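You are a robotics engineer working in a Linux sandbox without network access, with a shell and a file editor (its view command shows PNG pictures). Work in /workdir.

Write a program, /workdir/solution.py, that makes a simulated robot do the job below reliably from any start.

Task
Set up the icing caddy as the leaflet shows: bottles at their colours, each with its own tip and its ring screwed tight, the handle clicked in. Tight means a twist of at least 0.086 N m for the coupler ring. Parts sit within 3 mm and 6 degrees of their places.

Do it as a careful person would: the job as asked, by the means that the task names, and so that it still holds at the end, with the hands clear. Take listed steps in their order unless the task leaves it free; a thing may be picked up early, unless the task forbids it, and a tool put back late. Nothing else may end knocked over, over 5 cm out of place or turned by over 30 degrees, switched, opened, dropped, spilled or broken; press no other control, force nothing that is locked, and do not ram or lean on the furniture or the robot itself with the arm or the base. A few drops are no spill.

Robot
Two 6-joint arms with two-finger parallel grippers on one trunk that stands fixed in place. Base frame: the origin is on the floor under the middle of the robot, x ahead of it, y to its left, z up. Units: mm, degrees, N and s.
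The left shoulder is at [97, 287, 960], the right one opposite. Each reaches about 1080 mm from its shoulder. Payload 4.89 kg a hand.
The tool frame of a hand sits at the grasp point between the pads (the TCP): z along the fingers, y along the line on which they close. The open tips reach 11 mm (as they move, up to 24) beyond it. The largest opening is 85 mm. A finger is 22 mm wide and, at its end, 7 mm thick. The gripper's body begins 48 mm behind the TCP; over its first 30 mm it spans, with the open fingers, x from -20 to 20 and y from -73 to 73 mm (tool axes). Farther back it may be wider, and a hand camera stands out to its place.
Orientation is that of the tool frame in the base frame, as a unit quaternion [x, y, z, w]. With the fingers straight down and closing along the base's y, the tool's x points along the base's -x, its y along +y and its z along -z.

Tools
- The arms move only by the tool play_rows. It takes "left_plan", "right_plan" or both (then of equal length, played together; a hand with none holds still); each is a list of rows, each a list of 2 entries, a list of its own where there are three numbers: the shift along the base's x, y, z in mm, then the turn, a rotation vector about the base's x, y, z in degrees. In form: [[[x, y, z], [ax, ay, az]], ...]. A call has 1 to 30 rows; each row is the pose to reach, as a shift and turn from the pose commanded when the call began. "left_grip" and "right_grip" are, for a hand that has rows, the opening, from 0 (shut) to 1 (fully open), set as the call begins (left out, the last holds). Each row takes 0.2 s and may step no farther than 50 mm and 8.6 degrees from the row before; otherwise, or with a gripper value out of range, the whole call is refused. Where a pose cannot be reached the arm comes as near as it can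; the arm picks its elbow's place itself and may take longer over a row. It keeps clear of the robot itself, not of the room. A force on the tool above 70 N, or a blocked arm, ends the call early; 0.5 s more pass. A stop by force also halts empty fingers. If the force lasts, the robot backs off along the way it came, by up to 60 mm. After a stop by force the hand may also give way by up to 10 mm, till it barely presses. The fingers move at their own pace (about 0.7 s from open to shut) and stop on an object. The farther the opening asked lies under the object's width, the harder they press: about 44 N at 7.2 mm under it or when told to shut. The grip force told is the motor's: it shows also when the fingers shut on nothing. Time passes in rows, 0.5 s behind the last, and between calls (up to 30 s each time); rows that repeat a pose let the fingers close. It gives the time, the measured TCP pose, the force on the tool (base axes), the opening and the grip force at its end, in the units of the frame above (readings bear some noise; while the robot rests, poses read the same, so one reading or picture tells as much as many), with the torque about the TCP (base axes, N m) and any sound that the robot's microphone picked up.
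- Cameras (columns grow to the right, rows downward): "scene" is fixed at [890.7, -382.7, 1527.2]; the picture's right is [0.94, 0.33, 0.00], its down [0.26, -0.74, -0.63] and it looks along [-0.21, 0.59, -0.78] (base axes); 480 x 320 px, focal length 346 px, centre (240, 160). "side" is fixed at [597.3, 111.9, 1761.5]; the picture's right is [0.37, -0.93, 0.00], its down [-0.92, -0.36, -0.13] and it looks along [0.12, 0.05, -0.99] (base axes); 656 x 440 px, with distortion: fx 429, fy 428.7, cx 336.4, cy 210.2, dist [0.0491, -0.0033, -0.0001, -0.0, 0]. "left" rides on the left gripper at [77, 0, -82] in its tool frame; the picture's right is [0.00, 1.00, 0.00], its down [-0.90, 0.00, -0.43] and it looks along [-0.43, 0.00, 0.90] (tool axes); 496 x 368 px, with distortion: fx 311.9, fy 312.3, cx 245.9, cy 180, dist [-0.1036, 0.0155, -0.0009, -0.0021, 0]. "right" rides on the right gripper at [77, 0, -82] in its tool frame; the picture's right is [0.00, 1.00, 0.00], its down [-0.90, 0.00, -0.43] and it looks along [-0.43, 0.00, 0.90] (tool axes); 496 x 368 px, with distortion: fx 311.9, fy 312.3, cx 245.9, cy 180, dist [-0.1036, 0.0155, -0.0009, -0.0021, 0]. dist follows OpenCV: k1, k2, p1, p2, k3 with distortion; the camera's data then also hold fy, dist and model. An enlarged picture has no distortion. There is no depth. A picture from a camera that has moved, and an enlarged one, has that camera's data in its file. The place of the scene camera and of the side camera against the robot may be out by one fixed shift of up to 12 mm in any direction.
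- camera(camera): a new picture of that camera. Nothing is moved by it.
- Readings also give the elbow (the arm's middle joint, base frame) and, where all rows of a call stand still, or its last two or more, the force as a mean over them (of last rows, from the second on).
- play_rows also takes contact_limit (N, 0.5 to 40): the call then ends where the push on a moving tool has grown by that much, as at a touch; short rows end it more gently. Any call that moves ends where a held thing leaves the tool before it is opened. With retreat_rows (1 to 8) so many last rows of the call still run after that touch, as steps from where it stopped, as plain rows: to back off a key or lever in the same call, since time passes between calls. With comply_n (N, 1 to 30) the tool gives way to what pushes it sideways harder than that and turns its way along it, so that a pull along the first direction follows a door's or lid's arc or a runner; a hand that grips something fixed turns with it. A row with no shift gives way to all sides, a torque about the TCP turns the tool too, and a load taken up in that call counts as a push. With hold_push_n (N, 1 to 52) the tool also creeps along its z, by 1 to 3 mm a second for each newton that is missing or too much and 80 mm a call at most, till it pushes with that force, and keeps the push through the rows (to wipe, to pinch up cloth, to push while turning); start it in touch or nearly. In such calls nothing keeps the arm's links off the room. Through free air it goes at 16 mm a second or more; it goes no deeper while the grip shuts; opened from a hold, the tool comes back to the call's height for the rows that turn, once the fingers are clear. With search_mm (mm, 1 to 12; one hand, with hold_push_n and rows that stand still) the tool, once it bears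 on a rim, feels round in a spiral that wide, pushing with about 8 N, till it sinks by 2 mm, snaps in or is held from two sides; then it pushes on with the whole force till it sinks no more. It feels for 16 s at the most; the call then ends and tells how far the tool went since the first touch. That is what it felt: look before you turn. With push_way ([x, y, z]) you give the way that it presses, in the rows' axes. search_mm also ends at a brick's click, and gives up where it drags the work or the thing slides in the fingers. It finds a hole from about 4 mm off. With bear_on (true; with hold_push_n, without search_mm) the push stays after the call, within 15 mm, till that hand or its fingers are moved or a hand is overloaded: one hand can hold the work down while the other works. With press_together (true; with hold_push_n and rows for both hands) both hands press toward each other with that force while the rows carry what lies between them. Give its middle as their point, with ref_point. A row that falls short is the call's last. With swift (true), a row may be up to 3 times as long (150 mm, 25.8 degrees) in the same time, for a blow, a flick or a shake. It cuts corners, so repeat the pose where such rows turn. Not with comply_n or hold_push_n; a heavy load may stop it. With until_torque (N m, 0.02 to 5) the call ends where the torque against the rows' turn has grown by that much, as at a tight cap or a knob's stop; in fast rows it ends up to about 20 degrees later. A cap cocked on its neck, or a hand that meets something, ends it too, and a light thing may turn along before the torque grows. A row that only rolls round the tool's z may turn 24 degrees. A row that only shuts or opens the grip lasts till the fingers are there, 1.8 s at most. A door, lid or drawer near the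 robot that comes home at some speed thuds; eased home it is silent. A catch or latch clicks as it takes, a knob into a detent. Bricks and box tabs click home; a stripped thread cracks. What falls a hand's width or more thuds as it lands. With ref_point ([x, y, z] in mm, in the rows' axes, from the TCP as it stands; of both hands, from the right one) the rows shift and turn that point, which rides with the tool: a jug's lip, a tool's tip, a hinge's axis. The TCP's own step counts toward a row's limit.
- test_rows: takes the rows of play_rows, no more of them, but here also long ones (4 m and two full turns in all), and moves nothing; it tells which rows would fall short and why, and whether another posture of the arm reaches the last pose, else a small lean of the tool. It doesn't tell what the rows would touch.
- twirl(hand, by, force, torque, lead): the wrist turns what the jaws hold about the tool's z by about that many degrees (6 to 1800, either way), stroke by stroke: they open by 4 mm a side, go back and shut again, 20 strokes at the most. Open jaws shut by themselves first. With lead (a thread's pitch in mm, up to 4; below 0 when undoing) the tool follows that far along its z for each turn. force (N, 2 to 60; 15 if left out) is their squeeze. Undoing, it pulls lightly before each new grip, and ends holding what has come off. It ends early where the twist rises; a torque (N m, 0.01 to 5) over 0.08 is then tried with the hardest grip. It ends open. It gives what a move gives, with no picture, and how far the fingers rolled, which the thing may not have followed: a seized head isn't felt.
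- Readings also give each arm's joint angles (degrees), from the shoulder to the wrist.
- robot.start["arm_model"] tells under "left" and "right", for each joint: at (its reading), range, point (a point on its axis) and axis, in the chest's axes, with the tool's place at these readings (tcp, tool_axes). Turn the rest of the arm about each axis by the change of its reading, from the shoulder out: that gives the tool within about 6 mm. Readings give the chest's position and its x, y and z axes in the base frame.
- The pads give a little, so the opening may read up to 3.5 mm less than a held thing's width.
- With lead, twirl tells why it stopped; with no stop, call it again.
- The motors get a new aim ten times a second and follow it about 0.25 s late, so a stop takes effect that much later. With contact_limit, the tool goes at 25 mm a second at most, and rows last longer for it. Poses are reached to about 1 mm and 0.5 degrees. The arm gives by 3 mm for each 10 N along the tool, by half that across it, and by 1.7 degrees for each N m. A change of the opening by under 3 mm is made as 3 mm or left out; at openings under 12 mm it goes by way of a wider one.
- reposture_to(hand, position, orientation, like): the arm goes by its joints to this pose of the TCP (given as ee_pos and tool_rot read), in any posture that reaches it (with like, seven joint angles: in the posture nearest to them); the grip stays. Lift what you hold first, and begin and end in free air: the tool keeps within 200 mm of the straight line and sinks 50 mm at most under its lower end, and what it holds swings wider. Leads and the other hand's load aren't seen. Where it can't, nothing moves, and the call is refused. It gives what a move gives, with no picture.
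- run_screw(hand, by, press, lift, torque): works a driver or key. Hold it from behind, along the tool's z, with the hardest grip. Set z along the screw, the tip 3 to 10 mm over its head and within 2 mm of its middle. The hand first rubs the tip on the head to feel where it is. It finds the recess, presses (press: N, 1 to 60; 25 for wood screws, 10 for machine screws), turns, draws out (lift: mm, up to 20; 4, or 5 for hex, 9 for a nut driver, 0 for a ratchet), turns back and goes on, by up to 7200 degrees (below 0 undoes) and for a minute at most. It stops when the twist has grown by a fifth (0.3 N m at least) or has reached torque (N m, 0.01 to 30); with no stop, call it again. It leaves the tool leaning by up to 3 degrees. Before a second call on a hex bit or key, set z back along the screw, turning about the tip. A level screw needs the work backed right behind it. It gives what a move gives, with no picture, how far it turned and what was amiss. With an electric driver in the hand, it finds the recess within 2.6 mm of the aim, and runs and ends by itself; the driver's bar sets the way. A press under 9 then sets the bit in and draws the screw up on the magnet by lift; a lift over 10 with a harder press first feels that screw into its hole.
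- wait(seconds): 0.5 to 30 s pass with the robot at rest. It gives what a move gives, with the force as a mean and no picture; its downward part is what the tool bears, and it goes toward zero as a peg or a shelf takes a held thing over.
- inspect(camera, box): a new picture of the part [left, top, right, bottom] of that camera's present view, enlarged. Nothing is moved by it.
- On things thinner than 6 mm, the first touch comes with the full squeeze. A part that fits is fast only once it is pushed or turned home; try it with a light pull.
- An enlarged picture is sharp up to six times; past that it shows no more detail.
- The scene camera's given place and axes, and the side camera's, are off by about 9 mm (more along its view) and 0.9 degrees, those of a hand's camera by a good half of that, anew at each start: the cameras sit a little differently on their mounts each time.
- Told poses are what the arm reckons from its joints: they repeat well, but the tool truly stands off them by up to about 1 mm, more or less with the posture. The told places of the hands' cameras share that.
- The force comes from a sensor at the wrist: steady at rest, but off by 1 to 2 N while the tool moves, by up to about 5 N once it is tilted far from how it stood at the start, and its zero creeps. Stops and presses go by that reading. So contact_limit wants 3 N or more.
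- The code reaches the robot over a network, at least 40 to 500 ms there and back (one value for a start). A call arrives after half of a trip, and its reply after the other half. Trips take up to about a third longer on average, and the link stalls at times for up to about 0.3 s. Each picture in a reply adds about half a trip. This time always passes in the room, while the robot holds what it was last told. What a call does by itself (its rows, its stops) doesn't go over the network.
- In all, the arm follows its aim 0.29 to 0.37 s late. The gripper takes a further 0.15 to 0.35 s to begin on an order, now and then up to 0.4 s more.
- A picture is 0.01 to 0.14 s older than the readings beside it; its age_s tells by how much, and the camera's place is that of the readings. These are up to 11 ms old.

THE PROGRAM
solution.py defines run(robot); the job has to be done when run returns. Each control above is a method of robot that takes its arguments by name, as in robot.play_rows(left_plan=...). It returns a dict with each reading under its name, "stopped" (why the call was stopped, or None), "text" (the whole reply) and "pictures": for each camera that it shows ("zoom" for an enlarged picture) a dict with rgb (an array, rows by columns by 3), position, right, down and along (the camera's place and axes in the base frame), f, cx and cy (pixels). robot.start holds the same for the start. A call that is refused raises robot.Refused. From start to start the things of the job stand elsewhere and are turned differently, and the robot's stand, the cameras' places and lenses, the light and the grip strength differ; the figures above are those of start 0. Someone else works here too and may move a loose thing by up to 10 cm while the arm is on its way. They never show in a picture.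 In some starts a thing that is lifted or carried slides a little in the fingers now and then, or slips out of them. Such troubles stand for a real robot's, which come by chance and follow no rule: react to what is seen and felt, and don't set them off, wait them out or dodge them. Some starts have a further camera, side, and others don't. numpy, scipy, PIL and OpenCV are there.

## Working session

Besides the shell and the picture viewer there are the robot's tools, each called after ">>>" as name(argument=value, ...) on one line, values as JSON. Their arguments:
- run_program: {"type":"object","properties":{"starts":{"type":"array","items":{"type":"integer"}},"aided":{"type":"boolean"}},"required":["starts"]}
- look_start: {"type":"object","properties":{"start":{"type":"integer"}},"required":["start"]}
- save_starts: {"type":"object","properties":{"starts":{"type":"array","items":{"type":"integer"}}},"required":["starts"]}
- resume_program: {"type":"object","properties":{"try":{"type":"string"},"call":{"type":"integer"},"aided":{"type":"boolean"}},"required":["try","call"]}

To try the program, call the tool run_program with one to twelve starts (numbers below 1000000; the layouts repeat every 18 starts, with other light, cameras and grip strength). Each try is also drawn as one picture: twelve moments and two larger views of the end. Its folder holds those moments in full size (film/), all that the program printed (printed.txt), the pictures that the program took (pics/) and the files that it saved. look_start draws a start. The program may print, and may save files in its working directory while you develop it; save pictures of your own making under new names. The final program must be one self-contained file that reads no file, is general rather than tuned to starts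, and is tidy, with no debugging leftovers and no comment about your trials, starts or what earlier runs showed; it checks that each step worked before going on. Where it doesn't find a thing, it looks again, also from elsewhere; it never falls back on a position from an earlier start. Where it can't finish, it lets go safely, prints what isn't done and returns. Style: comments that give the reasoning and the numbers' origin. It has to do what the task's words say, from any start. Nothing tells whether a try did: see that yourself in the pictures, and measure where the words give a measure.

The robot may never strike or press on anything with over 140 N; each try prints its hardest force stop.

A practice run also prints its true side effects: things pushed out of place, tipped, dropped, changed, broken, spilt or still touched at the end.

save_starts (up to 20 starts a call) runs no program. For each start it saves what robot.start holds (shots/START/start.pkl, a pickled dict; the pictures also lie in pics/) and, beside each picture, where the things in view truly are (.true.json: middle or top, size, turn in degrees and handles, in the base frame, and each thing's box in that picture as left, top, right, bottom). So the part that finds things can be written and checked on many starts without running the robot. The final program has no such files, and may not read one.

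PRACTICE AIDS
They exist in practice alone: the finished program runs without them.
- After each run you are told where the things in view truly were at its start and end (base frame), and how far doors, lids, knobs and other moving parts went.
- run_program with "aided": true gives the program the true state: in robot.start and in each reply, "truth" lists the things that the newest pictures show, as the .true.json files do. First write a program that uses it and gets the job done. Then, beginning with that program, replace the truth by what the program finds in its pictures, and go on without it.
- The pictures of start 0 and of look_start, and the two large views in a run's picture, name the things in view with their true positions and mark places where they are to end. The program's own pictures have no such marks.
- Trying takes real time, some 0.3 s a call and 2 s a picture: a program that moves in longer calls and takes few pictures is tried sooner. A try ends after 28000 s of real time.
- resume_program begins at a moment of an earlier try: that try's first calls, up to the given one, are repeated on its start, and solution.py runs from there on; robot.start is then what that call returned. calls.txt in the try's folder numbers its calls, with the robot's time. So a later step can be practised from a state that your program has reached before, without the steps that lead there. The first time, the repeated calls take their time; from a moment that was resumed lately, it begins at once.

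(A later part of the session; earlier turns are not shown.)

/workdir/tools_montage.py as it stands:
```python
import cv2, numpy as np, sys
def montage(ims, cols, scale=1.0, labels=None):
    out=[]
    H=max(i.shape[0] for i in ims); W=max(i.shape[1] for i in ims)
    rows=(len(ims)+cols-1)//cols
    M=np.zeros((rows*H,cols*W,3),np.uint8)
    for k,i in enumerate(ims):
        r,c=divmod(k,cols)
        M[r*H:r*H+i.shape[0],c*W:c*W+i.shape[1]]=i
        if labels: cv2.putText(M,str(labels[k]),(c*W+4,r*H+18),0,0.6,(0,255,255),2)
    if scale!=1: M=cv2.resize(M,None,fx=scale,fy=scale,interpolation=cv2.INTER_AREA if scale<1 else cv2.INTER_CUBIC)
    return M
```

```bash
cd /workdir && cat src/p2_view.py src/p3_find.py
```

```text
# ---------------------------------------------------------------------------------------------
# The hand and its camera (tool frame)
# ---------------------------------------------------------------------------------------------

CAMERA_TILT = 25.5  # the camera looks this far from the tool's z, towards the fingers
NOMINAL_MOUNT = shift(77, 0, -82) @ turn(Y, -CAMERA_TILT) @ turn(Z, 90)


def finger_reach(opening):
    """How far the fingers' ends lie beyond the TCP; they swing forward as they shut."""
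    return np.interp(opening, (0, 20, 34, 45, 60, 85), (23.8, 24.1, 23.1, 21.8, 19.0, 10.8))


def finger_parts(opening):
    """Corners of each finger's pad, of the metal behind it and of its links."""
    inner, end = opening / 2, finger_reach(opening)
    pad = lattice((-11, 11), (inner, inner + 7), (end - 38, end))
    back = lattice((-8, 8), (inner + 7, inner + 14), (end - 40, end - 8))
    links = np.vstack([lattice((-19, 19), (inner + 1, inner + 16), (end - 37,)),
                       lattice((-15, 15), (inner + 32,), (end - 44,)),
                       lattice((-19, 19), (8, 68), (-72,))])
    return [part * (1, side, 1) for part in (pad, back, links) for side in (-1, 1)]


def pad_edges(side):
    """The clear edges of a fully open finger's pad: of its light flank and of its dark face."""
    corners = np.array([(10.1, 50.0, -26), (10.1, 50.0, 9.1), (10.1, 43.1, 9.1), (10.1, 44.8, -26),
                        (10.1, 44.8, 9.1), (5.0, 43.1, 12.0), (-11.7, 43.1, 12.0), (-11.7, 43.1, -24)])
    corners *= (1, side, 1)
    return [line(corners[a], corners[b], 1.2) for a, b in ((0, 1), (1, 2), (3, 4), (5, 6), (6, 7))]


OPEN_PADS = Thing("pads", Shape([], (0, 0, 0), (0, 0, 0), 1, pad_edges(-1) + pad_edges(1)), np.eye(4))


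class Eye:
    """What is learnt about one hand's camera: how it sits, and the bench's grey in its pictures."""

    def __init__(self):
        self.mount, self.grey, self.calibrated = NOMINAL_MOUNT, None, False


class View:
    """One picture from a hand, with the tool's pose and opening as it was taken."""

    def __init__(self, picture, tool, opening, eye):
        self.picture, self.rgb = picture, picture["rgb"]
        self.tool, self.opening, self.eye = tool, opening, eye
        self.focal = np.array([picture["f"], picture.get("fy", picture["f"])])
        self.centre = np.array([picture["cx"], picture["cy"]]) - 0.5  # pixel 0 spans 0 to 1
        self.dist = picture.get("dist")
        self.size = np.array(self.rgb.shape[1::-1])
        self.cache, self.known = {}, []

    def without(self, things):
        """The same picture with the things masked out, to look for what they don't explain."""
        other = View(self.picture, self.tool, self.opening, self.eye)
        other.known = list(things)
        return other

    @property
    def pose(self):
        return self.tool @ self.eye.mount

    def project(self, points, pose=None):
        local = carry(inverse(self.pose if pose is None else pose), points)
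        xy = local[..., :2] / np.maximum(local[..., 2:], 1.0)
        if self.dist is not None:
            k1, k2, p1, p2, k3 = self.dist
            x, y = xy[..., 0], xy[..., 1]
            r2 = np.minimum(x * x + y * y, 2.0)  # the polynomial holds only inside the picture
            radial = 1 + r2 * (k1 + r2 * (k2 + r2 * k3))
            xy = np.stack([x * radial + 2 * p1 * x * y + p2 * (r2 + 2 * x * x),
                           y * radial + p1 * (r2 + 2 * y * y) + 2 * p2 * x * y], -1)
        return xy * self.focal + self.centre

    def pixels_per_mm(self, point):
        return self.focal[0] / max(carry(inverse(self.pose), point)[2], 20.0)

    def cached(self, key, make):
        if key not in self.cache:
            self.cache[key] = make()
        return self.cache[key]

    def unmasked(self):
        """1 where the picture shows the room, 0 on the hand's own fingers and along the border."""
        def make():
            mask = np.ones(self.rgb.shape[:2], np.uint8)
            for part in [] if self.opening is None else finger_parts(self.opening):
                between = np.vstack([part * s + part[k] * (1 - s)
                                     for k in range(len(part)) for s in (0.33, 1)])
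                pixels = self.project(carry(self.tool, between)).clip(-5000, 5000)
                cv2.fillConvexPoly(mask, cv2.convexHull(pixels.astype(np.int32)), 0)
            margin = int(0.8 * self.pixels_per_mm(self.tool[:3, 3])) + 1
            mask = cv2.erode(mask, np.ones((2 * margin + 1,) * 2, np.uint8), borderValue=0)
            for thing in self.known:
                edges = thing.shape.edges(carry(inverse(thing.pose), self.pose[:3, 3]))[0]
                hull = cv2.convexHull(self.project(carry(thing.pose, edges)).clip(-5000, 5000).astype(np.int32))
                cv2.polylines(cv2.fillConvexPoly(mask, hull, 0), [hull], True, 0, 7)
            return mask.astype("f4")
        return self.cached(("mask", self.eye.calibrated), make)

    def shows(self, pixels):
        return sample(self.unmasked(), pixels) > 0.99

    def colour(self, blur=0.7):
        """The picture in units of the bench's grey, which takes out brightness and colour cast."""
        return self.cached(("colour", blur), lambda: cv2.GaussianBlur(
            (self.rgb / self.eye.grey).astype("f4"), (0, 0), blur))

    def looks(self, name):
        """How much, from 0 to 1, each pixel looks like the named colour."""
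        return self.cached(("looks", name), lambda: colour_class(self, name).astype("f4"))

    def slopes(self, blur):
        """The colour gradient's products (xx, xy, yy), scaled so that a step reads as its height."""
        def make():
            image = np.sqrt(self.colour(blur)) * 2.5 * np.hypot(blur, 0.8)
            gx, gy = (cv2.Sobel(image, -1, i, 1 - i) / 8 for i in (1, 0))
            products = np.dstack([(gx * gx).sum(2), (gx * gy).sum(2), (gy * gy).sum(2)])
            return products * self.unmasked()[..., None]
        return self.cached(("slopes", blur), make)


def ramp(values, none, full):
    return np.clip((values - none) / (full - none), 0, 1)


HUES = {"pink": -32, "green": 114, "blue": -155, "wood": 38, "gold": 48}  # measured on the parts


def colour_class(view, name):
    """Hue and saturation are taken from logarithms, where shade doesn't change them.

    Against the bench (brightness 0.8 to 1.4), white parts measure 1.5 to 2.7 and the black tip
    about 0.4. Coloured parts have a saturation of 0.3 to 1.1, grey ones of less than 0.15.
    """
    image = view.colour()
    red, green, blue = np.moveaxis(np.log(image + 0.01), -1, 0)
    bright, coloured = image.max(2), ramp(np.ptp([red, green, blue], axis=0), 0.16, 0.32)
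    if name in HUES:
        hue = np.degrees(np.arctan2((green - blue) * 0.866, red - (green + blue) / 2))
        return coloured * ramp(abs(wrap(hue - HUES[name])), 32, 18) * ramp(bright, 0.3, 0.5)
    if name in ("busy", "calm"):  # the silver tip mirrors the bench; only its sharp detail shows it
        xx, _, yy = np.moveaxis(view.slopes(1.0), -1, 0)
        busy = ramp(cv2.GaussianBlur(np.sqrt(xx + yy).clip(0, 0.4), (0, 0), 2.5), 0.05, 0.2)
        return busy if name == "busy" else 1 - busy
    white = (1 - coloured) * ramp(bright, 1.3, 1.6)
    return {"white": white, "not white": 1 - white, "black": ramp(bright, 0.65, 0.45),
            "silver": (1 - coloured) * ramp(bright, 0.3, 0.5) * ramp(bright, 2.1, 1.5),
            "clutter": np.maximum(ramp(bright, 1.6, 1.8), coloured * ramp(bright, 0.6, 0.8))}[name]


def sample(image, pixels):
    """The image's values at any array of pixel positions; 0 outside it."""
    flat = np.asarray(pixels, "f4").reshape(-1, 2).clip(-9, 9000)
    rows = np.resize(flat, (len(flat) // 1024 + 1, 1024, 2))  # remap wants a picture-like array
    values = cv2.remap(image, rows, None, cv2.INTER_LINEAR).reshape((-1,) + image.shape[2:])
    return values[:len(flat)].reshape(np.shape(pixels)[:-1] + image.shape[2:])


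# ---------------------------------------------------------------------------------------------
# Fitting a shape's edges to pictures
# ---------------------------------------------------------------------------------------------

SIGHT_STEPS = np.cumsum(np.linspace(0.8, 14, 22))  # finer near the edge, out to 160 mm


def hidden(points, eye, things):
    """Which points the things hide from a camera at `eye`."""
    way = points[:, None] + SIGHT_STEPS[:, None] * unit(eye - points)[:, None]
    result = np.zeros(len(points), bool)
    if len(points):
        low, high = way.min((0, 1)), way.max((0, 1))
        for thing in things:
            corners = carry(thing.pose, thing.shape.bounds)
            if np.all(corners.min(0) < high) and np.all(corners.max(0) > low):
                result |= (thing.distance(way, 0) < -0.2).any(1)
    return result


def seen_edges(thing, view, others=()):
    """The thing's edge points that the view should show, and their normals in the picture."""
    eye = view.pose[:3, 3]
    points, tangents = thing.shape.edges(carry(inverse(thing.pose), eye))
    points, tangents = carry(thing.pose, points), tangents @ thing.pose[:3, :3].T
    pixels = view.project(points)
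    along = view.project(points + 0.1 * tangents) - pixels
    keep = view.shows(pixels)
    keep[keep] = ~hidden(points[keep], eye, [thing, *others])
    return points[keep], unit(along[keep])[:, ::-1] * (1, -1)


def edge_evidence(view, pixels, normals, blur):
    """Near 1 on a clear edge of that direction, 0 on a plain surface, below 0 across an edge."""
    xx, xy, yy = np.moveaxis(sample(view.slopes(blur), pixels), -1, 0)
    across = xx * normals[:, 0] ** 2 + 2 * xy * normals[:, 0] * normals[:, 1] + yy * normals[:, 1] ** 2
    across, along = np.sqrt(np.maximum(across, 0)), np.sqrt(np.maximum(xx + yy - across, 0))
    return (across - along) / (across + along + 0.08)  # 0.08: a few times the cameras' grain


def match(thing, views, others=(), offsets=np.zeros((1, 3)), slack=0.4):
    """Mean edge evidence for the thing at each of the offsets, give or take `slack` mm."""
    total, count = np.zeros(len(offsets)), 15.0  # a few edge points alone are not to convince
    for view in views:
        points, normals = seen_edges(thing, view, others)
        if len(points):
            blur = 1.5 ** round(np.log(max(1.0, slack * view.pixels_per_mm(thing.middle))) / np.log(1.5))
            total += edge_evidence(view, view.project(points + offsets[:, None]), normals, blur).sum(1)
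            count += len(points)
    return total / count


def nearest_edges(view, pixels, normals, reach):
    """For each pixel, the way along its normal to the likeliest edge, and that edge's weight."""
    steps = np.arange(-np.ceil(reach) - 2, np.ceil(reach) + 2.1, 0.5)
    across = pixels[:, None] + steps[:, None] * normals[:, None]
    aside = normals[:, None, ::-1] * (1.5, -1.5)
    profile = sum(sample(view.colour(), across + k * aside) for k in (-1, 0, 1)) / 3
    slope = np.linalg.norm(profile[:, 4:] - profile[:, :-4], axis=-1)
    slope *= view.shows(across)[:, 2:-2]
    steps = steps[2:-2]
    inner = slope[:, 1:-1]
    peaks = np.sqrt(inner) * (inner >= slope[:, :-2]) * (inner > slope[:, 2:])
    k = 1 + np.argmax(peaks * np.exp(-(steps[1:-1] / reach) ** 2), 1)
    before, top, after = (slope[np.arange(len(k)), k + d] for d in (-1, 0, 1))
    between = np.clip(0.5 * (after - before) / np.maximum(2 * top - before - after, 1e-6), -1, 1)
    return steps[k] + 0.5 * between, peaks.any(1) * top ** 2 / (top ** 2 + 0.08 ** 2)


def nudge(pose, ways, amounts, pivot):
    """The pose moved along and turned about axes: `ways` holds (is it a turn, axis) pairs."""
    for (turns, axis), amount in zip(ways, amounts):
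        pose = (turn(axis, amount, pivot) if turns else shift(amount * axis)) @ pose
    return pose


SLIDE = [(False, X), (False, Y)]
SWIVEL = SLIDE + [(True, Z)]
RISE = [(False, Z)]
TILT = [(True, X), (True, Y)]
ANY_WAY = SWIVEL + RISE + TILT


def edge_equations(thing, view, ways, mount_ways, others, within):
    """Per edge point: how it moves with each way, how far the picture's edge is, and a weight."""
    points, normals = seen_edges(thing, view, others)
    if not len(points):
        return np.zeros((0, len(ways) + len(mount_ways) + 2))
    pixels = view.project(points)
    reach = max(within * view.pixels_per_mm(thing.middle), 1.5)
    miss, weight = nearest_edges(view, pixels, normals, reach)
    moved = [view.project(carry(nudge(np.eye(4), [way], [0.01], thing.middle), points)) for way in ways]
    moved += [view.project(points, view.pose @ nudge(np.eye(4), [way], [0.01], 0 * Z))
              for way in mount_ways]
    rates = [((m - pixels) * normals).sum(1) / 0.01 for m in moved]
    return np.column_stack([np.array(rates + [miss]).T / reach, weight])


def solve_robustly(equations):
    """Least squares with Cauchy weights, so that stray edges lose their say."""
    rates, misses, weights = equations[:, :-2], equations[:, -2], equations[:, -1]
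    step = np.zeros(rates.shape[1])
    for _ in range(5):
        w = weights / (1 + ((misses - rates @ step) / 0.35) ** 2)
        step = np.linalg.solve(rates.T @ (w[:, None] * rates) + 0.02 * np.eye(len(step)),
                               rates.T @ (w * misses))
    return step


def fit(thing, views, ways, others=(), reach=3.0):
    """The thing moved, in the given ways, until its edges lie on the pictures' edges.

    Edges are sought within `reach` mm, then ever nearer.
    """
    for within in np.geomspace(reach, 0.6, 7):
        step = solve_robustly(np.vstack([edge_equations(thing, view, ways, [], others, within)
                                         for view in views]))
        thing = thing.at(nudge(thing.pose, ways, step, thing.middle))
    return thing


def finger_gauge(views):
    """A picture of the open fingers alone, in the tool's frame: the room blurs away in the median."""
    alone = dict(views[0].picture, rgb=np.median([view.rgb for view in views], 0))
    return View(alone, np.eye(4), None, views[0].eye)


def calibrate_on_fingers(views):
    """Shifts the camera's mount till the pads are where the pictures show them."""
    pads, gauge, eye = OPEN_PADS, finger_gauge(views), views[0].eye
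    offsets = lattice(*[np.arange(-18, 18.1, 1.5)] * 3)  # thrice the error that the mount may have
    seen = pads.at(shift(offsets[np.argmax(match(pads, [gauge], offsets=offsets, slack=0.8))]))
    seen = fit(seen, [gauge], SLIDE + RISE, reach=1.5)
    eye.mount, eye.calibrated = inverse(seen.pose) @ eye.mount, True
    return match(pads, [gauge])[0]


def calibrate_on_thing(thing, views, gauge_views, others=()):
    """Solves for the whole mount and an upright thing's pose together; returns the thing.

    The pads fix where the camera is; the thing, seen from well-turned poses, fixes how it is turned.
    """
    pads, gauge, ways = OPEN_PADS, finger_gauge(gauge_views), SWIVEL + RISE
    for within in np.geomspace(4, 0.6, 9):
        on_pads = edge_equations(pads, gauge, ways, ANY_WAY, (), min(within, 1))
        on_pads[:, :len(ways)] = 0
        step = solve_robustly(np.vstack(
            [on_pads] + [edge_equations(thing, view, ways, ANY_WAY, others, within) for view in views]))
        thing = thing.at(nudge(thing.pose, ways, step[:len(ways)], thing.middle))
        gauge.eye.mount = gauge.eye.mount @ nudge(np.eye(4), ANY_WAY, step[len(ways):], 0 * Z)
    return thing


# ---------------------------------------------------------------------------------------------
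# Finding things: a rough search by colour over the whole bench, then a check by their edges
# ---------------------------------------------------------------------------------------------

def headings(pose, step, period=360):
    return [turn(Z, angle) @ pose for angle in np.arange(0, period, step)]


def tipped(shape, tilt, lowest):
    """The shape tipped over about its y, its middle over the origin and `lowest` on the ground."""
    pose = turn(Y, tilt) @ shift(-shape.box.centre)
    return shift(0, 0, -carry(pose, lowest)[2]) @ pose


def outline(half_x, half_y, z):
    return np.vstack([points for points, _ in rectangle(z * Z, half_x * X, half_y * Y, 25)])


class Kind:
    """A kind of thing: its shape, the poses it rests in, and the colours at some of its points."""

    def __init__(self, name, shape, stances, spots):
        self.name, self.shape, self.stances, self.spots = name, shape, stances, spots


def bottle_kind(colour):
    return Kind(colour + " bottle", BOTTLE,
                headings(np.eye(4), 15, 90) + headings(tipped(BOTTLE, 90, (20.6, 0, 30)), 15),
                [(colour, lattice((-17, 17), (-17, 17), (8, 32, 56))), ("white", [(0, 0, 76), (0, 0, 88)])])


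def tip_kind(finish):
    shape = TIPS[finish]
    flange, waist, nose = shape.solids[0].profile[[2, 4, 5]]
    # A fallen tip lies on its flange and on its nose, or on its waist if that touches first.
    slope = min((flange[0] - r) / (z - flange[1]) for r, z in (waist, nose))
    lying = tipped(shape, 90 + np.degrees(np.arctan(slope)), (flange[0], 0, flange[1]))
    inside = lattice((-4, 4), (-4, 4), (4, 12, 20))
    return Kind(finish + " tip", shape, [np.eye(4)] + headings(lying, 15), 
                [("busy", inside), (finish, inside), ("calm", circle(15 * Z, 34, 20)[0])])


KINDS = {kind.name: kind for kind in [
    Kind("caddy", CADDY, headings(np.eye(4), 4),
         [(colour, lattice((x - 12, x, x + 12), (LABEL_Y,), (CADDY_TOP,))) for colour, x in POCKET_X.items()]
         + [("wood", lattice((-122, -100, 100, 122), (-32, 32), (CADDY_TOP,)))]),
    Kind("leaflet", LEAFLET, headings(LEAFLET_STANCE, 3),
         [("white", np.r_[lattice(range(-200, 201, 50), (-143,), (0,)), lattice((-203, 203), (-110, -70), (0,))]),
          ("not white", lattice(range(-200, 201, 50), (-162,), (8,))),
          ("not white", lattice((-228, 228), (-140, -110), (0,)))]),
    Kind("rest", REST, headings(np.eye(4), 3, 180),
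         [("white", outline(128, 18, 33)), ("not white", outline(150, 46, 33))]),
    Kind("rack", RACK, headings(np.eye(4), 5, 180),
         [("white", outline(68, 17, RACK_TOP)), ("not white", outline(84, 33, RACK_TOP))]),
    *map(bottle_kind, POCKET_X),
    Kind("ring", RING, [np.eye(4)],
         [("white", circle(17 * Z, 13, 8)[0]), ("not white", circle(8 * Z, 28, 12)[0])]),
    *map(tip_kind, ("black", "gold", "silver"))]}


def colour_agreement(kind, thing, views, others):
    """The product, over the kind's colours, of how well the thing's points show them."""
    score = 1.0
    for name, points in kind.spots:
        points, total, count = carry(thing.pose, points), 0.0, 1e-6
        for view in views:
            pixels = view.project(points)
            shown = view.shows(pixels) & ~hidden(points, view.pose[:3, 3], others)
            total, count = total + sample(view.looks(name), pixels[shown]).sum(), count + shown.sum()
        score *= total / count
    return score


class Overview:
    """Wide views, laid over a level grid: how each cell looks at a given height."""
    CELL = 4.0

    def __init__(self, views, low, high):
        self.views, self.low = views, np.array(low, float)
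        self.cells = np.stack(np.meshgrid(*[np.arange(a, b, self.CELL) for a, b in zip(low, high)],
                                          indexing="ij"), -1)
        self.pixels, self.layers = {}, {}

    def points(self, height):
        return np.dstack([self.cells, np.full(self.cells.shape[:2], height)])

    def layer(self, name, height):
        level = int(round(height / self.CELL))
        if level not in self.pixels:
            pixels = [view.project(self.points(level * self.CELL)).astype("f4") for view in self.views]
            self.pixels[level] = [(p, view.shows(p)) for p, view in zip(pixels, self.views)]
        if (name, level) not in self.layers:
            seen = self.pixels[level]
            total = sum(sample(view.looks(name), p) * shown for view, (p, shown) in zip(self.views, seen))
            # The 0.3 makes several views that agree count for more than a single one.
            self.layers[name, level] = (total / (sum(shown for _, shown in seen) + 0.3)).astype("f4")
        return self.layers[name, level]

    def colour_score(self, kind, stance):
        """For each cell, how well the colours agree with the kind resting there in that stance."""
        score = 1.0
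        for name, points in kind.spots:
            score = score * sum(np.roll(self.layer(name, z), (-round(x / self.CELL), -round(y / self.CELL)), (0, 1))
                                for x, y, z in carry(stance, points)) / len(points)
        return score

    def candidates(self, kind, level, allowed=True):
        """Places where the kind may rest at that level, best first: (colour score, likely poses)."""
        stances = [shift(0, 0, level) @ stance for stance in kind.stances]
        scores = np.array([self.colour_score(kind, stance) for stance in stances])
        best = scores.max(0) * allowed
        peaks = np.argwhere((best == ndimage.maximum_filter(best, 5)) & (best > 0.05))
        return [(best[i, j], [shift(*self.cells[i, j], 0) @ stances[k]
                              for k in np.flatnonzero(scores[:, i, j] > 0.6 * best[i, j])])
                for i, j in sorted(peaks, key=lambda peak: -best[tuple(peak)])]


def nearest_views(views, point, count=5):
    showing = [view for view in views if view.shows(view.project(point))]
    return sorted(showing, key=lambda view: -view.pixels_per_mm(point))[:count]


def settle(kind, poses, views, others, span=10):
    """The kind's best edge fit near the given resting poses, and its score."""
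    things = [Thing(kind.name, kind.shape, pose) for pose in poses]
    views = nearest_views(views, things[0].middle) if kind.shape.box.half.max() < 80 else views
    if not views:
        return 0.0, things[0]
    offsets = lattice(*[np.arange(-span, span + 1, 2)] * 2, (0,))
    scores = np.array([match(thing, views, others, offsets, slack=1.2) for thing in things])
    k, n = np.unravel_index(scores.argmax(), scores.shape)
    thing = fit(things[k].at(shift(offsets[n]) @ things[k].pose), views, SWIVEL, others,
                reach=2 + 0.04 * kind.shape.box.half.max())
    return match(thing, views, others)[0], thing


class Clutter:
    """Light or coloured things of unknown shape on the bench, such as the neighbouring job's.

    Only their ground plan is known, so they count as rising steeply from their outline.
    """
    name = "clutter"

    def __init__(self, overview, level):
        covered = overview.layer("clutter", level) > 0.55
        covered = ndimage.binary_fill_holes(ndimage.binary_closing(np.pad(covered, 8, "edge"), iterations=3))
        covered = ndimage.binary_opening(covered, np.ones((12, 12)))[8:-8, 8:-8]  # drops what is ring-sized
        self.inside = (ndimage.distance_transform_edt(covered)
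                       - ndimage.distance_transform_edt(~covered) if covered.any() else np.full(covered.shape, -99.0)) * overview.CELL
        self.low, self.level = overview.low, level

    def depth(self, points):
        """How far inside the outline the points lie, seen from above."""
        cells = (points[..., :2] - self.low) / Overview.CELL
        return ndimage.map_coordinates(self.inside, np.moveaxis(cells, -1, 0), order=1, mode="nearest")

    def distance(self, points, exact_within=None):
        depth, height = self.depth(points), points[..., 2] - self.level
        return np.maximum.reduce([-depth, (height - 15 - 3 * depth) / np.hypot(1, 3), height - 270])


def find(kind, views, overview, level, others, allowed, count=1):
    """The likeliest things of that kind, best first, each with a score from edges and colours."""
    seeds = overview.candidates(kind, level, allowed)[:count + 3]
    fits = [settle(kind, poses, views, others) for colour, poses in seeds if colour > 0.4 * seeds[0][0]]
    for rack in others:
        if rack.shape is RACK and kind.shape in TIPS.values():  # tips may stand anywhere on it
            fits += [settle(kind, [rack.pose @ shift(x, 0, RACK_TOP)], views, others, span=26)
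                     for x in (-50, 0, 50)]
    tips_and_rings = [thing for thing in others if thing.shape.box.half.max() < 20]
    found = sorted([(edges * np.sqrt(colour_agreement(kind, thing, views, others)), thing)
                    for edges, thing in fits], key=lambda entry: -entry[0])
    return [(score, thing) for k, (score, thing) in enumerate(found)
            if all(np.linalg.norm(thing.middle - other.middle) > 15
                   for other in tips_and_rings + [better for _, better in found[:k]])]
```

```bash
cd /workdir && cat src/p4_arm.py src/p5_plan.py
```

```text
# ---------------------------------------------------------------------------------------------
# The arms
# ---------------------------------------------------------------------------------------------

class Setback(Exception):
    """A step didn't go as planned. It is tried again after a fresh look at the bench."""


# Link lengths, from the joint positions in robot.start["arm_model"].
UPPER_ARM, FOREARM, WRIST_ASIDE, WRIST_LINK, WRIST_TO_TCP = 425.0, 392.2, 134.0, 100.0, 242.0
LONGEST_SPAN = 814.5   # shoulder to wrist, with the elbow still bent by 9 degrees
SPIN_LIMIT = 168.0     # the last joint ends at 175 degrees either way
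OPEN = 85.0
DOWN = turn(Y, 180)    # fingers straight down, the camera on the robot's side


def hand_balls(opening):
    """Balls (x, y, z, radius) that fill the hand; those away from the pads include a margin."""
    y, end = opening / 2, finger_reach(opening)
    finger = np.vstack([
        lattice((-10, 0, 10), (y + 1, y + 6.5), (end - 1,), (1,)),
        lattice((-7, 0, 7), (y + 3.75,), end - np.array([5, 13, 22, 32]), (4,)),
        lattice((0,), (y + 7.5,), end - np.array([16, 26, 36]), (6.5,)),
        lattice((-10, 10), (y + 10,), (end - 46,), (10,)),
        lattice((0,), (y + 22,), (end - 48,), (12,)),
        lattice((0,), (y / 2 + 36,), (end / 2 - 58,), (17,)),
        lattice((0,), (18, 50), (-72,), (24,))])
    body = lattice((0,), (0,), (-112, -155, -198), (45,))
    return np.vstack([finger, finger * (1, -1, 1, 1), body,
                      [(-38, 0, -103, 24), (55, 0, -118, 20), (81, 0, -101, 27)]])  # plug, camera


class Posture:
    """Where the joints are, elbow up, for each of a stack of tool poses."""

    def __init__(self, arm, tools):
        x, z = tools[:, :3, 0], tools[:, :3, 2]
        centre = tools[:, :3, 3] - WRIST_TO_TCP * z
        flat = (centre - arm.shoulder)[:, :2]
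        self.pan = np.arctan2(flat[:, 1], flat[:, 0]) + arm.sign * np.arcsin(
            np.minimum(WRIST_ASIDE / np.linalg.norm(flat, axis=1), 1))
        self.out = np.c_[np.cos(self.pan), np.sin(self.pan), 0 * self.pan]
        left = np.cross(Z, self.out)
        link, aside = unit(np.cross(z, left)), arm.sign * left
        corner = centre - WRIST_LINK * link
        wrist = corner + WRIST_ASIDE * aside
        self.span = np.linalg.norm(wrist - arm.shoulder, axis=1)
        along = np.minimum((self.span + (UPPER_ARM ** 2 - FOREARM ** 2) / self.span) / 2, UPPER_ARM)
        straight = unit(wrist - arm.shoulder)
        elbow = (arm.shoulder + along[:, None] * straight
                 + np.sqrt(UPPER_ARM ** 2 - along ** 2)[:, None] * np.cross(straight, left))
        self.spin = np.degrees(np.arctan2((np.cross(x, link) * z).sum(1), -(x * link).sum(1)))
        # With the tool nearly along the elbow's axis, the wrist would have to flip.
        self.sound = (abs(self.spin) < SPIN_LIMIT) & (abs((z * left).sum(1)) < 0.88) & (self.span > 330)
        # The joints' housings and the forearm, as balls of 55 mm radius.
        self.balls = np.stack([centre, centre + 25 * link, corner, corner - 15 * aside, wrist + 12 * aside]
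                              + [wrist + share * (elbow - wrist) for share in (0.2, 0.4, 0.7, 1)], 1)


def between(a, b, step=45.0, twist=None):
    """Poses from a (left out) to b, at most `step` mm and 6 degrees apart.

    The turn is split into a tilt and a `twist` about the vertical, so what is upright at both ends
    stays upright on the way.
    """
    if twist is None:
        twist = rotation_vector(b @ inverse(a))[2]
    tilt, way = rotation_vector(turn(Z, -twist) @ b @ inverse(a)), (b - a)[:3, 3]
    count = int(max(np.linalg.norm(way) / step, np.hypot(twist, np.linalg.norm(tilt)) / 6)) + 1
    shares = np.arange(1, count + 1)[:, None] / count
    turns = (Rotation.from_rotvec(shares * twist * Z, degrees=True)
             * Rotation.from_rotvec(shares * tilt, degrees=True)).as_matrix()
    return [frame(axes @ a[:3, :3], a[:3, 3] + share * way) for axes, share in zip(turns, shares)]


class Arm:
    def __init__(self, robot, side):
        self.robot, self.side, self.sign = robot, side, 1 if side == "left" else -1
        self.shoulder = np.add(robot.start["chest position"], robot.start["arm_model"][side]["point"][0])
        self.lens, self.eye = robot.start["pictures"][side], Eye()
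        self.load = None  # what the fingers hold, posed in the tool's frame
        self.read(robot.start)

    def read(self, reply):
        self.pose = frame(Rotation.from_quat(reply[self.side + "_tool_rot"]).as_matrix(),
                          reply[self.side + "_ee_pos"])
        self.opening, self.text = reply[self.side + "_grip_width"], reply["text"]
        self.force, self.torque = (np.array(reply[self.side + key]) for key in ("_wrist_force", "_wrist_torque"))
        return reply["stopped"]

    @property
    def held(self):
        return self.load.at(self.pose @ self.load.pose)

    def play(self, poses, opening=None, step=45.0, **how):
        """Takes the tool through the poses; returns why it was stopped, or None."""
        poses = [pose for a, b in zip([self.pose, *poses], poses) for pose in between(a, b, step)]
        if opening is not None:
            how[self.side + "_grip"] = float(np.clip(opening / OPEN, 0, 1))
        for first in range(0, len(poses), 28):  # 28 rows of 6 degrees stay under half a turn
            how[self.side + "_plan"] = [
                [(pose - self.pose)[:3, 3].tolist(), rotation_vector(pose @ inverse(self.pose)).tolist()]
                for pose in poses[first:first + 28]]
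            stopped = self.read(self.robot.play_rows(**how))
            if stopped:
                return stopped
        return None

    def go(self, poses, opening=None, step=45.0, within=3.0):
        """A move through free air that has to end within so many mm of its last pose."""
        goal = poses[-1]
        for _ in range(3):
            stopped = self.play([*poses, goal, goal], opening, step)  # the repeats let the arm settle
            if stopped:
                raise Setback(f"the {self.side} arm was stopped: {stopped}")
            miss = max(np.linalg.norm((goal - self.pose)[:3, 3]),
                       2 * np.linalg.norm(rotation_vector(goal @ inverse(self.pose))))
            if miss < within:
                return
            poses, opening = [], None
        if miss > 4:
            raise Setback(f"the {self.side} arm fell short of its aim")

    def feel(self, goal, newtons, step=4.0):
        """A slow move that ends at the first touch; tells whether there was one."""
        return bool(self.play([goal], step=step, contact_limit=newtons))

    def grip(self, opening):
        self.read(self.robot.play_rows(**{self.side + "_plan": [[[0, 0, 0], [0, 0, 0]]],
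                                          self.side + "_grip": float(np.clip(opening / OPEN, 0, 1))}))

    def picture(self, close_on=None, margin=12.0):
        """A view from this hand: the whole one, or one enlarged round a thing."""
        if close_on is None:
            picture = self.robot.camera(camera=self.side)["pictures"][self.side]
        else:
            wide = View(self.lens, self.pose, self.opening, self.eye)
            pixels = wide.project(carry(close_on.pose, close_on.shape.bounds)).clip(0, wide.size)
            needed = np.ptp(pixels, axis=0) + 2 * margin * wide.pixels_per_mm(close_on.middle)
            size = wide.size * np.clip((needed / wide.size).max(), 1 / 6, 1)  # sharp up to six times
            low = np.clip((pixels.min(0) + pixels.max(0) - size) / 2, 0, wide.size - size)
            box = np.r_[low, low + size].astype(int).tolist()
            picture = self.robot.inspect(camera=self.side, box=box)["pictures"]["zoom"]
        # The picture's axes tell the tool's turn more finely than the rounded quaternion does.
        axes = Rotation.from_matrix(np.c_[picture["right"], picture["down"], picture["along"]]).as_matrix()
        return View(picture, frame(axes @ NOMINAL_MOUNT[:3, :3].T, self.pose[:3, 3]), self.opening, self.eye)


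# ---------------------------------------------------------------------------------------------
# Planning: ways to hold a part, and routes that touch nothing
# ---------------------------------------------------------------------------------------------

HOVER = 65.0  # the hand comes straight down from this height; there the part is in mid-picture


class Grasp:
    """The tool's pose in a part's frame, the part's width there and the opening to come with."""

    def __init__(self, pose, width, opening, cost):
        self.pose, self.width, self.opening, self.cost = pose, width, opening, cost


def pinches(width, floor, openings, leans):
    """Grasps across a part's axis, with the pads' lowest corner `floor` mm up the part."""
    return [Grasp(shift(0, 0, floor + 11 * abs(np.sin(np.radians(lean)))) @ turn(Y, lean) @ DOWN
                  @ shift(0, 0, -finger_reach(width)), width, opening, (lean / 20) ** 2 + 2 * k)
            for lean in sorted({sign * lean for lean in leans for sign in (-1, 1)})
            for k, opening in enumerate(openings)]


def tip_grasps():
    """Steep leans stand a fallen tip up; the square-on grasps only move it as it lies."""
    square_on = [Grasp(shift(0, 0, 14) @ turn(Y, -sign * 102) @ DOWN @ shift(0, 0, 6 - finger_reach(17)),
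                       17.5, 32, 3) for sign in (-1, 1)]
    return pinches(17.5, 3, (32, 26), (0, 6, 12, 20, 30, 40, 50, 62, 70)) + square_on


def handle_grasps():
    """The wooden grip in the middle of the pads, the hand leaning along it or rolled round it."""
    return [Grasp(shift(0, 0, GRIP_Z) @ turn(X, roll) @ turn(Y, lean) @ DOWN @ shift(0, 0, -5), 21.6, 50,
                  (roll / 20) ** 2 + (lean / 12) ** 2)
            for roll in (0, 8, -8, 16, -16, 24, -24, 32, -32, 40, -40) for lean in (0, 10, -10, 20, -20)]


# For each shape: its grasps, and the turns about its z that leave it the same. The bottle is held
# above 36 mm because 28 mm of it go into the pocket.
GRASPS = {BOTTLE: (pinches(41, 36, (60, 50), (0, 6, 12, 20, 30, 40, 50)), 90),
          RING: (pinches(33.8, 2.5, (52, 42), (0, 6, 12, 20, 30, 40)), 15),
          HANDLE: (handle_grasps(), 180),
          **{shape: (tip_grasps(), 15) for shape in TIPS.values()}}


class Room:
    """What the arms have to keep clear of."""

    def __init__(self):
        self.things = {}
        self.clutter = None
        self.level = None    # the bench's height
        self.wall = np.inf   # nothing of the arm may go farther left than this

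    def others(self, *names):
        return [thing for name, thing in self.things.items() if name not in names]

    def clearances(self, arm, tools, opening, ignore=(), load=None):
        """For each obstacle and tool pose, the gap left by arm, hand and load; the bench is first."""
        balls = hand_balls(opening)
        if load is not None:
            points = carry(load.pose, load.shape.edges(1000 * X)[0][::3])
            balls = np.vstack([balls, np.c_[points, np.zeros(len(points))]])
        centres = balls[:, :3] @ tools[:, :3, :3].transpose(0, 2, 1) + tools[:, None, :3, 3]
        links = Posture(arm, tools).balls
        centres, radii = np.hstack([centres, links]), np.r_[balls[:, 3], np.full(links.shape[1], 55.0)]
        gaps = [(centres[..., 2] - radii).min(1) - self.level, self.wall - (centres[..., 1] + radii).max(1)]
        for thing in self.others(*ignore):
            near = np.linalg.norm(centres - thing.middle, axis=-1) - radii < np.linalg.norm(thing.shape.box.half) + 25
            gap = np.full(near.shape, 25.0)
            gap[near] = thing.distance(centres[near]) - np.broadcast_to(radii, near.shape)[near]
            gaps.append(gap.min(1))
        return np.array(gaps + [(self.clutter.distance(centres) - radii).min(1)])

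    def pose_costs(self, arm, tools, openings, ignore, heights):
        """What speaks against each tool pose and the way straight up from it; inf if it won't do."""
        cost = np.zeros(len(tools))
        for height in (0, max(heights)):
            posture = Posture(arm, shift(0, 0, height) @ tools)
            cost += np.where(posture.sound & (posture.span < LONGEST_SPAN), 0, np.inf)
        cost += np.exp((np.minimum(posture.span, LONGEST_SPAN) - 805) / 8) + (posture.spin / 110) ** 2
        tightest = None
        for height, opening in itertools.product(heights, openings):
            fine = np.isfinite(cost)
            if not fine.any():
                return cost
            gaps = self.clearances(arm, shift(0, 0, height) @ tools[fine], opening, ignore)
            if tightest is None:
                tightest = np.full((len(gaps), len(tools)), np.inf)
            tightest[:, fine] = np.minimum(tightest[:, fine], gaps)
            cost[tightest.min(0) < 0.3] = np.inf
        return cost + 8 * np.exp(-np.maximum(tightest[1:], 0) / 4).sum(0)

    def holds(self, arm, thing, grasps, ignore, leaving=False):
        """For each grasp, the least cost of using it on the thing, and the tool's pose for that.

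        When `leaving` the thing, the fingers open only as far as it takes to let go.
        """
        variants = np.array(headings(np.eye(4), GRASPS[thing.shape][1]))
        tools = thing.pose @ variants[None] @ np.array([grasp.pose for grasp in grasps])[:, None]
        costs = np.zeros(tools.shape[:2])
        openings = np.array([release_opening(grasp) if leaving else grasp.opening for grasp in grasps])
        for opening in set(openings):
            same = openings == opening
            costs[same] = self.pose_costs(arm, tools[same].reshape(-1, 4, 4), (grasps[0].width, opening),
                                          ignore, (0, 15, 38, HOVER)).reshape(-1, len(variants))
        best = costs.argmin(1)
        return costs.min(1), tools[np.arange(len(best)), best]

    def tucked_in(self, arm, tools):
        """The poses, drawn in where they would overstretch the arm or bring it to the wall."""
        tools = np.array(tools)
        for _ in range(6):
            posture = Posture(arm, tools)
            tools[:, :3, 3] -= np.maximum(posture.span - LONGEST_SPAN, 0)[:, None] * posture.out
            tools[:, 1, 3] -= np.maximum(posture.balls[..., 1].max(1) + 55 - self.wall, 0)
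        return tools

    def route(self, arm, goal, opening):
        """Poses to the goal: up, across and down, and no higher than is needed.

        An empty hand goes over everything that stands loose, as that may have been moved.
        """
        ends = np.array([arm.pose, goal])
        posture = Posture(arm, ends)
        twist = 2 * np.degrees(np.arctan2(*Rotation.from_matrix((goal @ inverse(arm.pose))[:3, :3]).as_quat()[2:]))
        allowed = np.degrees(np.diff(posture.pan)[0]) - np.diff(posture.spin)[0]  # not through the joint's stop
        twist = allowed + wrap(twist - allowed)
        gaps = self.clearances(arm, ends, opening, load=arm.load)
        wanted = np.minimum(gaps.min(1, keepdims=True) - 1, 15)
        wanted[1] = min(wanted[1], -1)
        short = np.linalg.norm((goal - arm.pose)[:3, 3]) < 60
        best = (-np.inf, None)
        for height in (0, 60, 110, 160, 220, 300)[0 if short or arm.load else 2:]:
            a, b = (shift(0, 0, max(height - gap, 0)) @ end for end, gap in zip(ends, gaps[0]))
            poses = self.tucked_in(arm, between(arm.pose, a, 15) + between(a, b, 15, twist) + between(b, goal, 15))
            spare = (self.clearances(arm, poses, opening, load=arm.load) - wanted).min()
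            if np.all(abs(Posture(arm, poses).spin) < SPIN_LIMIT + 5) and spare > best[0]:
                best = (spare, poses)
            if best[0] >= 0:
                break
        if best[0] < -10:
            raise Setback(f"the {arm.side} arm has no clear way")
        return thinned(best[1])

    def viewpoints(self, arm, thing, count):
        """Tool poses for close views of the thing, from directions well apart."""
        aims = [turn(Z, yaw) @ turn(Y, -lean) @ DOWN @ arm.eye.mount @ turn(X, 8)  # clear of the fingers
                for yaw in range(0, 360, 20) for lean in (0, 15, 30)]
        cameras = [shift(thing.middle) @ frame(aim[:3, :3]) @ shift(0, 0, -distance) @ turn(X, -8)
                   for aim in aims for distance in (210, 270, 340)]
        tools = np.array(cameras) @ inverse(arm.eye.mount)
        eyes = np.array(cameras)[:, :3, 3]
        cost = self.pose_costs(arm, tools, (OPEN,), (), (0, -15)) + np.linalg.norm(eyes - thing.middle, axis=1) / 50
        corners = thing.middle + 0.7 * (carry(thing.pose, thing.shape.bounds) - thing.middle)
        for k in np.flatnonzero(np.isfinite(cost)):
            cost[k] += 8 * hidden(corners, eyes[k], self.others(thing.name)).mean()
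        chosen = []
        while len(chosen) < count and np.isfinite(cost).any():
            k = cost.argmin()
            chosen.append(tools[k])
            cost += 8 * np.exp(-(angle_between(eyes - thing.middle, eyes[k] - thing.middle) / 28) ** 2)
        return chosen


def release_opening(grasp):
    return min(grasp.opening, grasp.width + 11)


def thinned(poses):
    """Only as many of the closely spaced poses as the rows' limits need."""
    kept = [poses[0]]
    for pose, following in zip(poses[1:], poses[2:]):
        if (np.linalg.norm((following - kept[-1])[:3, 3]) > 35
                or np.linalg.norm(rotation_vector(following @ inverse(kept[-1]))) > 5.9):
            kept.append(pose)
    return kept + [poses[-1]]
```

```bash
cd /workdir && cat dev.py t_find.py mv.py; cat solution.py | head -150
```

```text
import glob,pickle,sys,time
exec(''.join(open(f).read() for f in sorted(glob.glob('/workdir/src/p*.py'))))
from tools_montage import montage
np.set_printoptions(precision=2,suppress=True,linewidth=220)
def mkview(d,eye):
    c=d['cam']; Rc=np.c_[c['right'],c['down'],c['along']]; u,_,vt=np.linalg.svd(Rc)
    tool=frame(u@vt@NOMINAL_MOUNT[:3,:3].T,d['p'])
    v=View(c,tool,d['w'],eye); v.tag=d['tag']; return v
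def loadset(s):
    D,T=pickle.load(open(f'/workdir/data/{s}.pkl','rb')); eye=Eye()
    V=[mkview(d,eye) for d in D]
    eye.grey=np.median(np.vstack([v.rgb[20:200,60:-60].reshape(-1,3) for v in V if v.tag=='survey']),0)
    return V,T,eye
def draw(view,things,scale=1,others=()):
    im=np.clip(view.rgb/view.eye.grey*95,0,255).astype(np.uint8)[:,:,::-1]
    im=cv2.resize(im,None,fx=scale,fy=scale,interpolation=cv2.INTER_CUBIC).copy()
    for t in things:
        p,n=seen_edges(t,view,[o for o in list(things)+list(others) if o is not t])
        for u in view.project(p): cv2.circle(im,tuple(((u+.5)*scale*8-4).astype(int)),6,(0,0,255),-1,cv2.LINE_AA,3)
    m=cv2.resize(view.unmasked(),None,fx=scale,fy=scale,interpolation=cv2.INTER_NEAREST).astype(np.uint8)
    cv2.drawContours(im,cv2.findContours(m,cv2.RETR_LIST,cv2.CHAIN_APPROX_NONE)[0],-1,(0,255,0),1)
    return im
def calibrated(s):
    import os
    V,T,eye=loadset(s); S=[v for v in V if v.tag=='survey']; A=[v for v in V if v.tag in('survey','calib','calibz')]
    calibrate_on_fingers(S); c=np.array(T['icing caddy']['centre'])
    cad=calibrate_on_thing(Thing('caddy',CADDY,shift(c-[0,0,20])@turn(Z,90)),A,S)
    return V,T,eye,cad
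def truth_thing(name,t,off=np.zeros(3)):
    c=np.array(t['centre'])+off; R=turn(Z,t['yaw'])
    if 'tip' in name: sh=TIPS[name.split()[0]]
    elif 'ring' in name: sh=RING
    elif 'icing bottle' in name: sh=BOTTLE
    elif name=='nozzle stand': sh=RACK
    elif name=='handle rest': sh=REST; R=turn(Z,t['yaw']+90)
    elif name=='caddy handle': sh=HANDLE
    elif name=='icing caddy': sh=CADDY; R=turn(Z,t['yaw']+180)
    else: return None
    if sh in (RING,BOTTLE,HANDLE): c=c+[0,0,.5]
    return Thing(name,sh,shift(c)@R@shift(-sh.box.centre))
def quick(s):
    V,T,eye=loadset(s); m,cp=pickle.load(open('/workdir/data/mounts.pkl','rb'))[s]; eye.mount=m; eye.calibrated=True
    off=cp[:3,3]+[0,0,20]-T['icing caddy']['centre']
    return V,T,eye,Thing('caddy',CADDY,cp),off
ALL=list(range(18,36))+[36,41,43]
TN={'caddy':'icing caddy','rack':'nozzle stand','rest':'handle rest','ring':'coupler ring','handle':'caddy handle'}
def truths(T,name):
    n=TN.get(name) or name.replace(' ',' icing ')
    return [t for k,t in T.items() if k.startswith(n)]
from dev import *
TN['leaflet']='leaflet'
ims=[]
for s in [int(a) for a in sys.argv[1:]] or ALL[:18]:
    V,T,eye,cad,off=quick(s); t0=time.time(); F=[v for v in V if v.tag=='calib']
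    views=[v for v in V if v.tag=='survey']+[F[1],F[3]]; z=cad.pose[2,3]
    ov=Overview(views,(550,-420),(1250,700)); out=[]; known=[]; near=True
    for name,kind in KINDS.items():
        tr=truths(T,name)
        free=np.all([t.distance(ov.points(z+6),10)>(5 if t.name!='rack' else -1) for t in known],0) if known else True
        if name=='black tip':
            clutter=Clutter(Overview([v.without(known) for v in views],(550,-420),(1250,700)),z)
            hull=np.zeros(ov.cells.shape[:2],np.uint8)
            cv2.fillConvexPoly(hull,cv2.convexHull(((np.vstack([carry(t.pose,t.shape.bounds) for t in known if t.name!='leaflet'])[:,:2]-ov.low)/4).astype(np.int32)[:,::-1].copy()),1)
            near=(ndimage.distance_transform_edt(1-hull)*4<170)&(clutter.inside<-12)&(ov.cells[...,1]<known[2].middle[1])
            ims.append(cv2.resize(np.dstack([near*100,(clutter.inside>0)*255,~free*255]).astype(np.uint8),None,fx=2,fy=2)[::-1,::-1])
        o=Overview([v.without(known) for v in views],(550,-420),(1250,700)) if 'tip' in name else ov
        R=find(kind,views,o,z,known,free&near,len(tr)+3*('silver' in name))
        pos=lambda t: t.middle if name!='leaflet' else carry(t.pose,(0,-150,0))+96*unit(np.r_[t.pose[:2,1],0])
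        d=[min(np.linalg.norm((pos(t)-off)[:2]-np.array(x['centre'][:2])) for x in tr) for e,t in R]
        good=[i for i,x in enumerate(d) if x<3.5]; bad=[i for i,x in enumerate(d) if x>=3.5]
        known+=[R[i][1] for i in good]
        f=lambda i:f'{R[i][0]*100:.0f}'
        out.append(f"{name[:3]}:"+(f(good[-1]) if len(good)==len(tr) else 'MISS')+('/'+f(bad[0]) if bad else '')+(f'!{good[-1]}' if bad and good and bad[0]<good[-1] else ''))
    print(s,' '.join(out),np.round(d),round(time.time()-t0,1),flush=True)
cv2.imwrite(f'v/a{sys.argv[1]}.png',montage(ims[:9],3))
import sys,glob
from tools_montage import *
run=glob.glob(f'runs/{sys.argv[1]}*')[0]
f=sorted(x for x in glob.glob(run+'/pics/*.png') if not x.split('/')[-1].startswith('000'))
a=int(sys.argv[2]) if len(sys.argv)>2 else 0; b=int(sys.argv[3]) if len(sys.argv)>3 else 12
cols=int(sys.argv[4]) if len(sys.argv)>4 else 3; sc=float(sys.argv[5]) if len(sys.argv)>5 else 1
print(len(f),'pictures'); f=f[a:b]
ims=[cv2.resize(cv2.imread(x),(496,369)) for x in f]
cv2.imwrite('v/a.png',montage(ims,cols,sc,[x.split('/')[-1][:-4] for x in f]))
import numpy as np, cv2, pickle
from scipy.spatial.transform import Rotation as Rot
DOWN=Rot.from_quat([0,1,0,0])
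class Arm:
    def __init__(s,robot,hand):
        s.r=robot; s.h=hand; st=robot.start
        s.p=np.array(st[hand+'_ee_pos'],float); s.R=Rot.from_quat(st[hand+'_tool_rot']); s.last=st
    def go(s,p,R=None,grip=None,step=45,ang=8,hold=0,**kw):
        R=R or s.R; p=np.array(p,float)
        while True:
            d=p-s.p; rv=(R*s.R.inv()).as_rotvec(degrees=True)
            n=max(1,int(np.ceil(max(np.linalg.norm(d)/step,np.linalg.norm(rv)/ang))))
            m=min(n,30-hold)
            rows=[[list(d*k/n),list(rv*k/n)] for k in range(1,m+1)]
            rows+= [rows[-1]]*hold
            a={s.h+'_plan':rows}
            if grip is not None: a[s.h+'_grip']=grip
            o=s.r.play_rows(**a,**kw); s.last=o
            if o['stopped']:
                s.p=np.array(o[s.h+'_ee_pos']); s.R=Rot.from_quat(o[s.h+'_tool_rot']); return o
            s.p=s.p+d*m/n; s.R=Rot.from_rotvec(rv*m/n,degrees=True)*s.R
            if m==n: return o
def tool(yaw=0,pitch=0):
    return Rot.from_euler('z',yaw,degrees=True)*Rot.from_euler('y',-pitch,degrees=True)*DOWN
MOUNT_P=np.array([77.,0,-82]); _a=np.radians(25.5)
MOUNT_R=np.array([[0,1,0],[-np.cos(_a),0,-np.sin(_a)],[-np.sin(_a),0,np.cos(_a)]]).T
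def zoom(robot,arm,P,rad):
    c=dict(f=311.9,cx=245.9,cy=180,dist=[-0.1036,0.0155]); R=arm.R.as_matrix()
    q=(R@MOUNT_R).T@(np.array(P,float)-arm.p-R@MOUNT_P)
    x,y=q[:2]/q[2]; r2=x*x+y*y; k=1+c['dist'][0]*r2+c['dist'][1]*r2*r2
    u,v=c['cx']+c['f']*x*k,c['cy']+c['f']*y*k; h=rad*c['f']/q[2]; w=h*496/368
    box=[max(0,u-w),max(0,v-h),min(496,u+w),min(368,v+h)]
    return robot.inspect(camera=arm.h,box=[int(b) for b in box])
def view(arm,P,dist,yaw=0,pitch=0,up=8):
    R=tool(yaw,pitch); M=R.as_matrix(); C=M@MOUNT_R
    d=C@np.array([0,-np.sin(np.radians(up)),np.cos(np.radians(up))])
    return np.array(P,float)-d*dist-M@MOUNT_P,R
def rep(tag,o,h='left'):
    extra=[l for l in o['text'].split('\n') if not l.startswith(('time_s','left_','right_','chest','stopped','left joints allow','right joints allow'))]
    print(tag,'t',o['time_s'],'p',o[h+'_ee_pos'],'F',o[h+'_wrist_force'],'T',o[h+'_wrist_torque'],'w',o[h+'_grip_width'],'g',o[h+'_grasp_force'],'|',(o['stopped'] or '')[:75],extra)
def truth(o,name):
    return [t for t in o['truth'] if name in t['name']]
def grip(a,w,n=1):
    o=a.r.play_rows(**{a.h+'_plan':[[[0,0,0],[0,0,0]]]*n,a.h+'_grip':w/85}); a.last=o; return o
def tool2(yaw=0,pitch=0,roll=0):
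    return Rot.from_euler('z',yaw,degrees=True)*Rot.from_euler('x',roll,degrees=True)*Rot.from_euler('y',-pitch,degrees=True)*DOWN

def run(robot):
    L=Arm(robot,'left'); R=Arm(robot,'right'); D=[]; T={}
    def keep(o,tag):
        c=list(o['pictures'].values())[0]
        for t in o['truth']: T[t['name']+str(t.get('centre') if 'ring' in t['name'] else '')]=t
        D.append(dict(tag=tag,cam=c,p=L.last['left_ee_pos'],q=L.last['left_tool_rot'],w=L.last['left_grip_width']))
    R.go([430,-330,1080],tool(0,0))
    for p,yaw,pitch in (([700,330,1080],10,0),([820,300,1040],5,5),([800,130,1040],-10,5),([760,-30,1030],-20,10),([660,-30,1070],-10,0),([680,160,1080],0,0)):
        o=L.go(p,tool(yaw,pitch),hold=2)
        keep(robot.camera(camera='left'),'survey')
    C=np.array(T['icing caddy']['centre'])+[0,0,20]
    for yaw,pitch,dist in ((-75,5,260),(75,-5,260)):
        p,r=view(L,C,dist,yaw,pitch,10)
        o=L.go(p,r,hold=2)
        keep(robot.camera(camera='left'),'calib')
    for name,t in list(T.items()):
        P=np.array(t['centre'])
        if 'tip' in name: rad,dist=32,220
        elif 'ring' in name: rad,dist=32,220
        elif 'icing bottle' in name: rad,dist=65,240
        elif name=='nozzle stand': rad,dist=70,260
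        elif name=='caddy handle': rad,dist=130,340
        else: continue
        for yaw,pitch in ((-45,18),(35,5)):
            p,r=view(L,P,dist,yaw,pitch,10)
            L.go([L.p[0],L.p[1],1000]); L.go([p[0],p[1],1000],r); o=L.go(p,r,hold=2)
            if 'out of reach' in o['text'] or o['stopped']: print('OOR',name,p); continue
            keep(zoom(robot,L,P,rad),name)
    pickle.dump((D,T),open('data.pkl','wb'))
```

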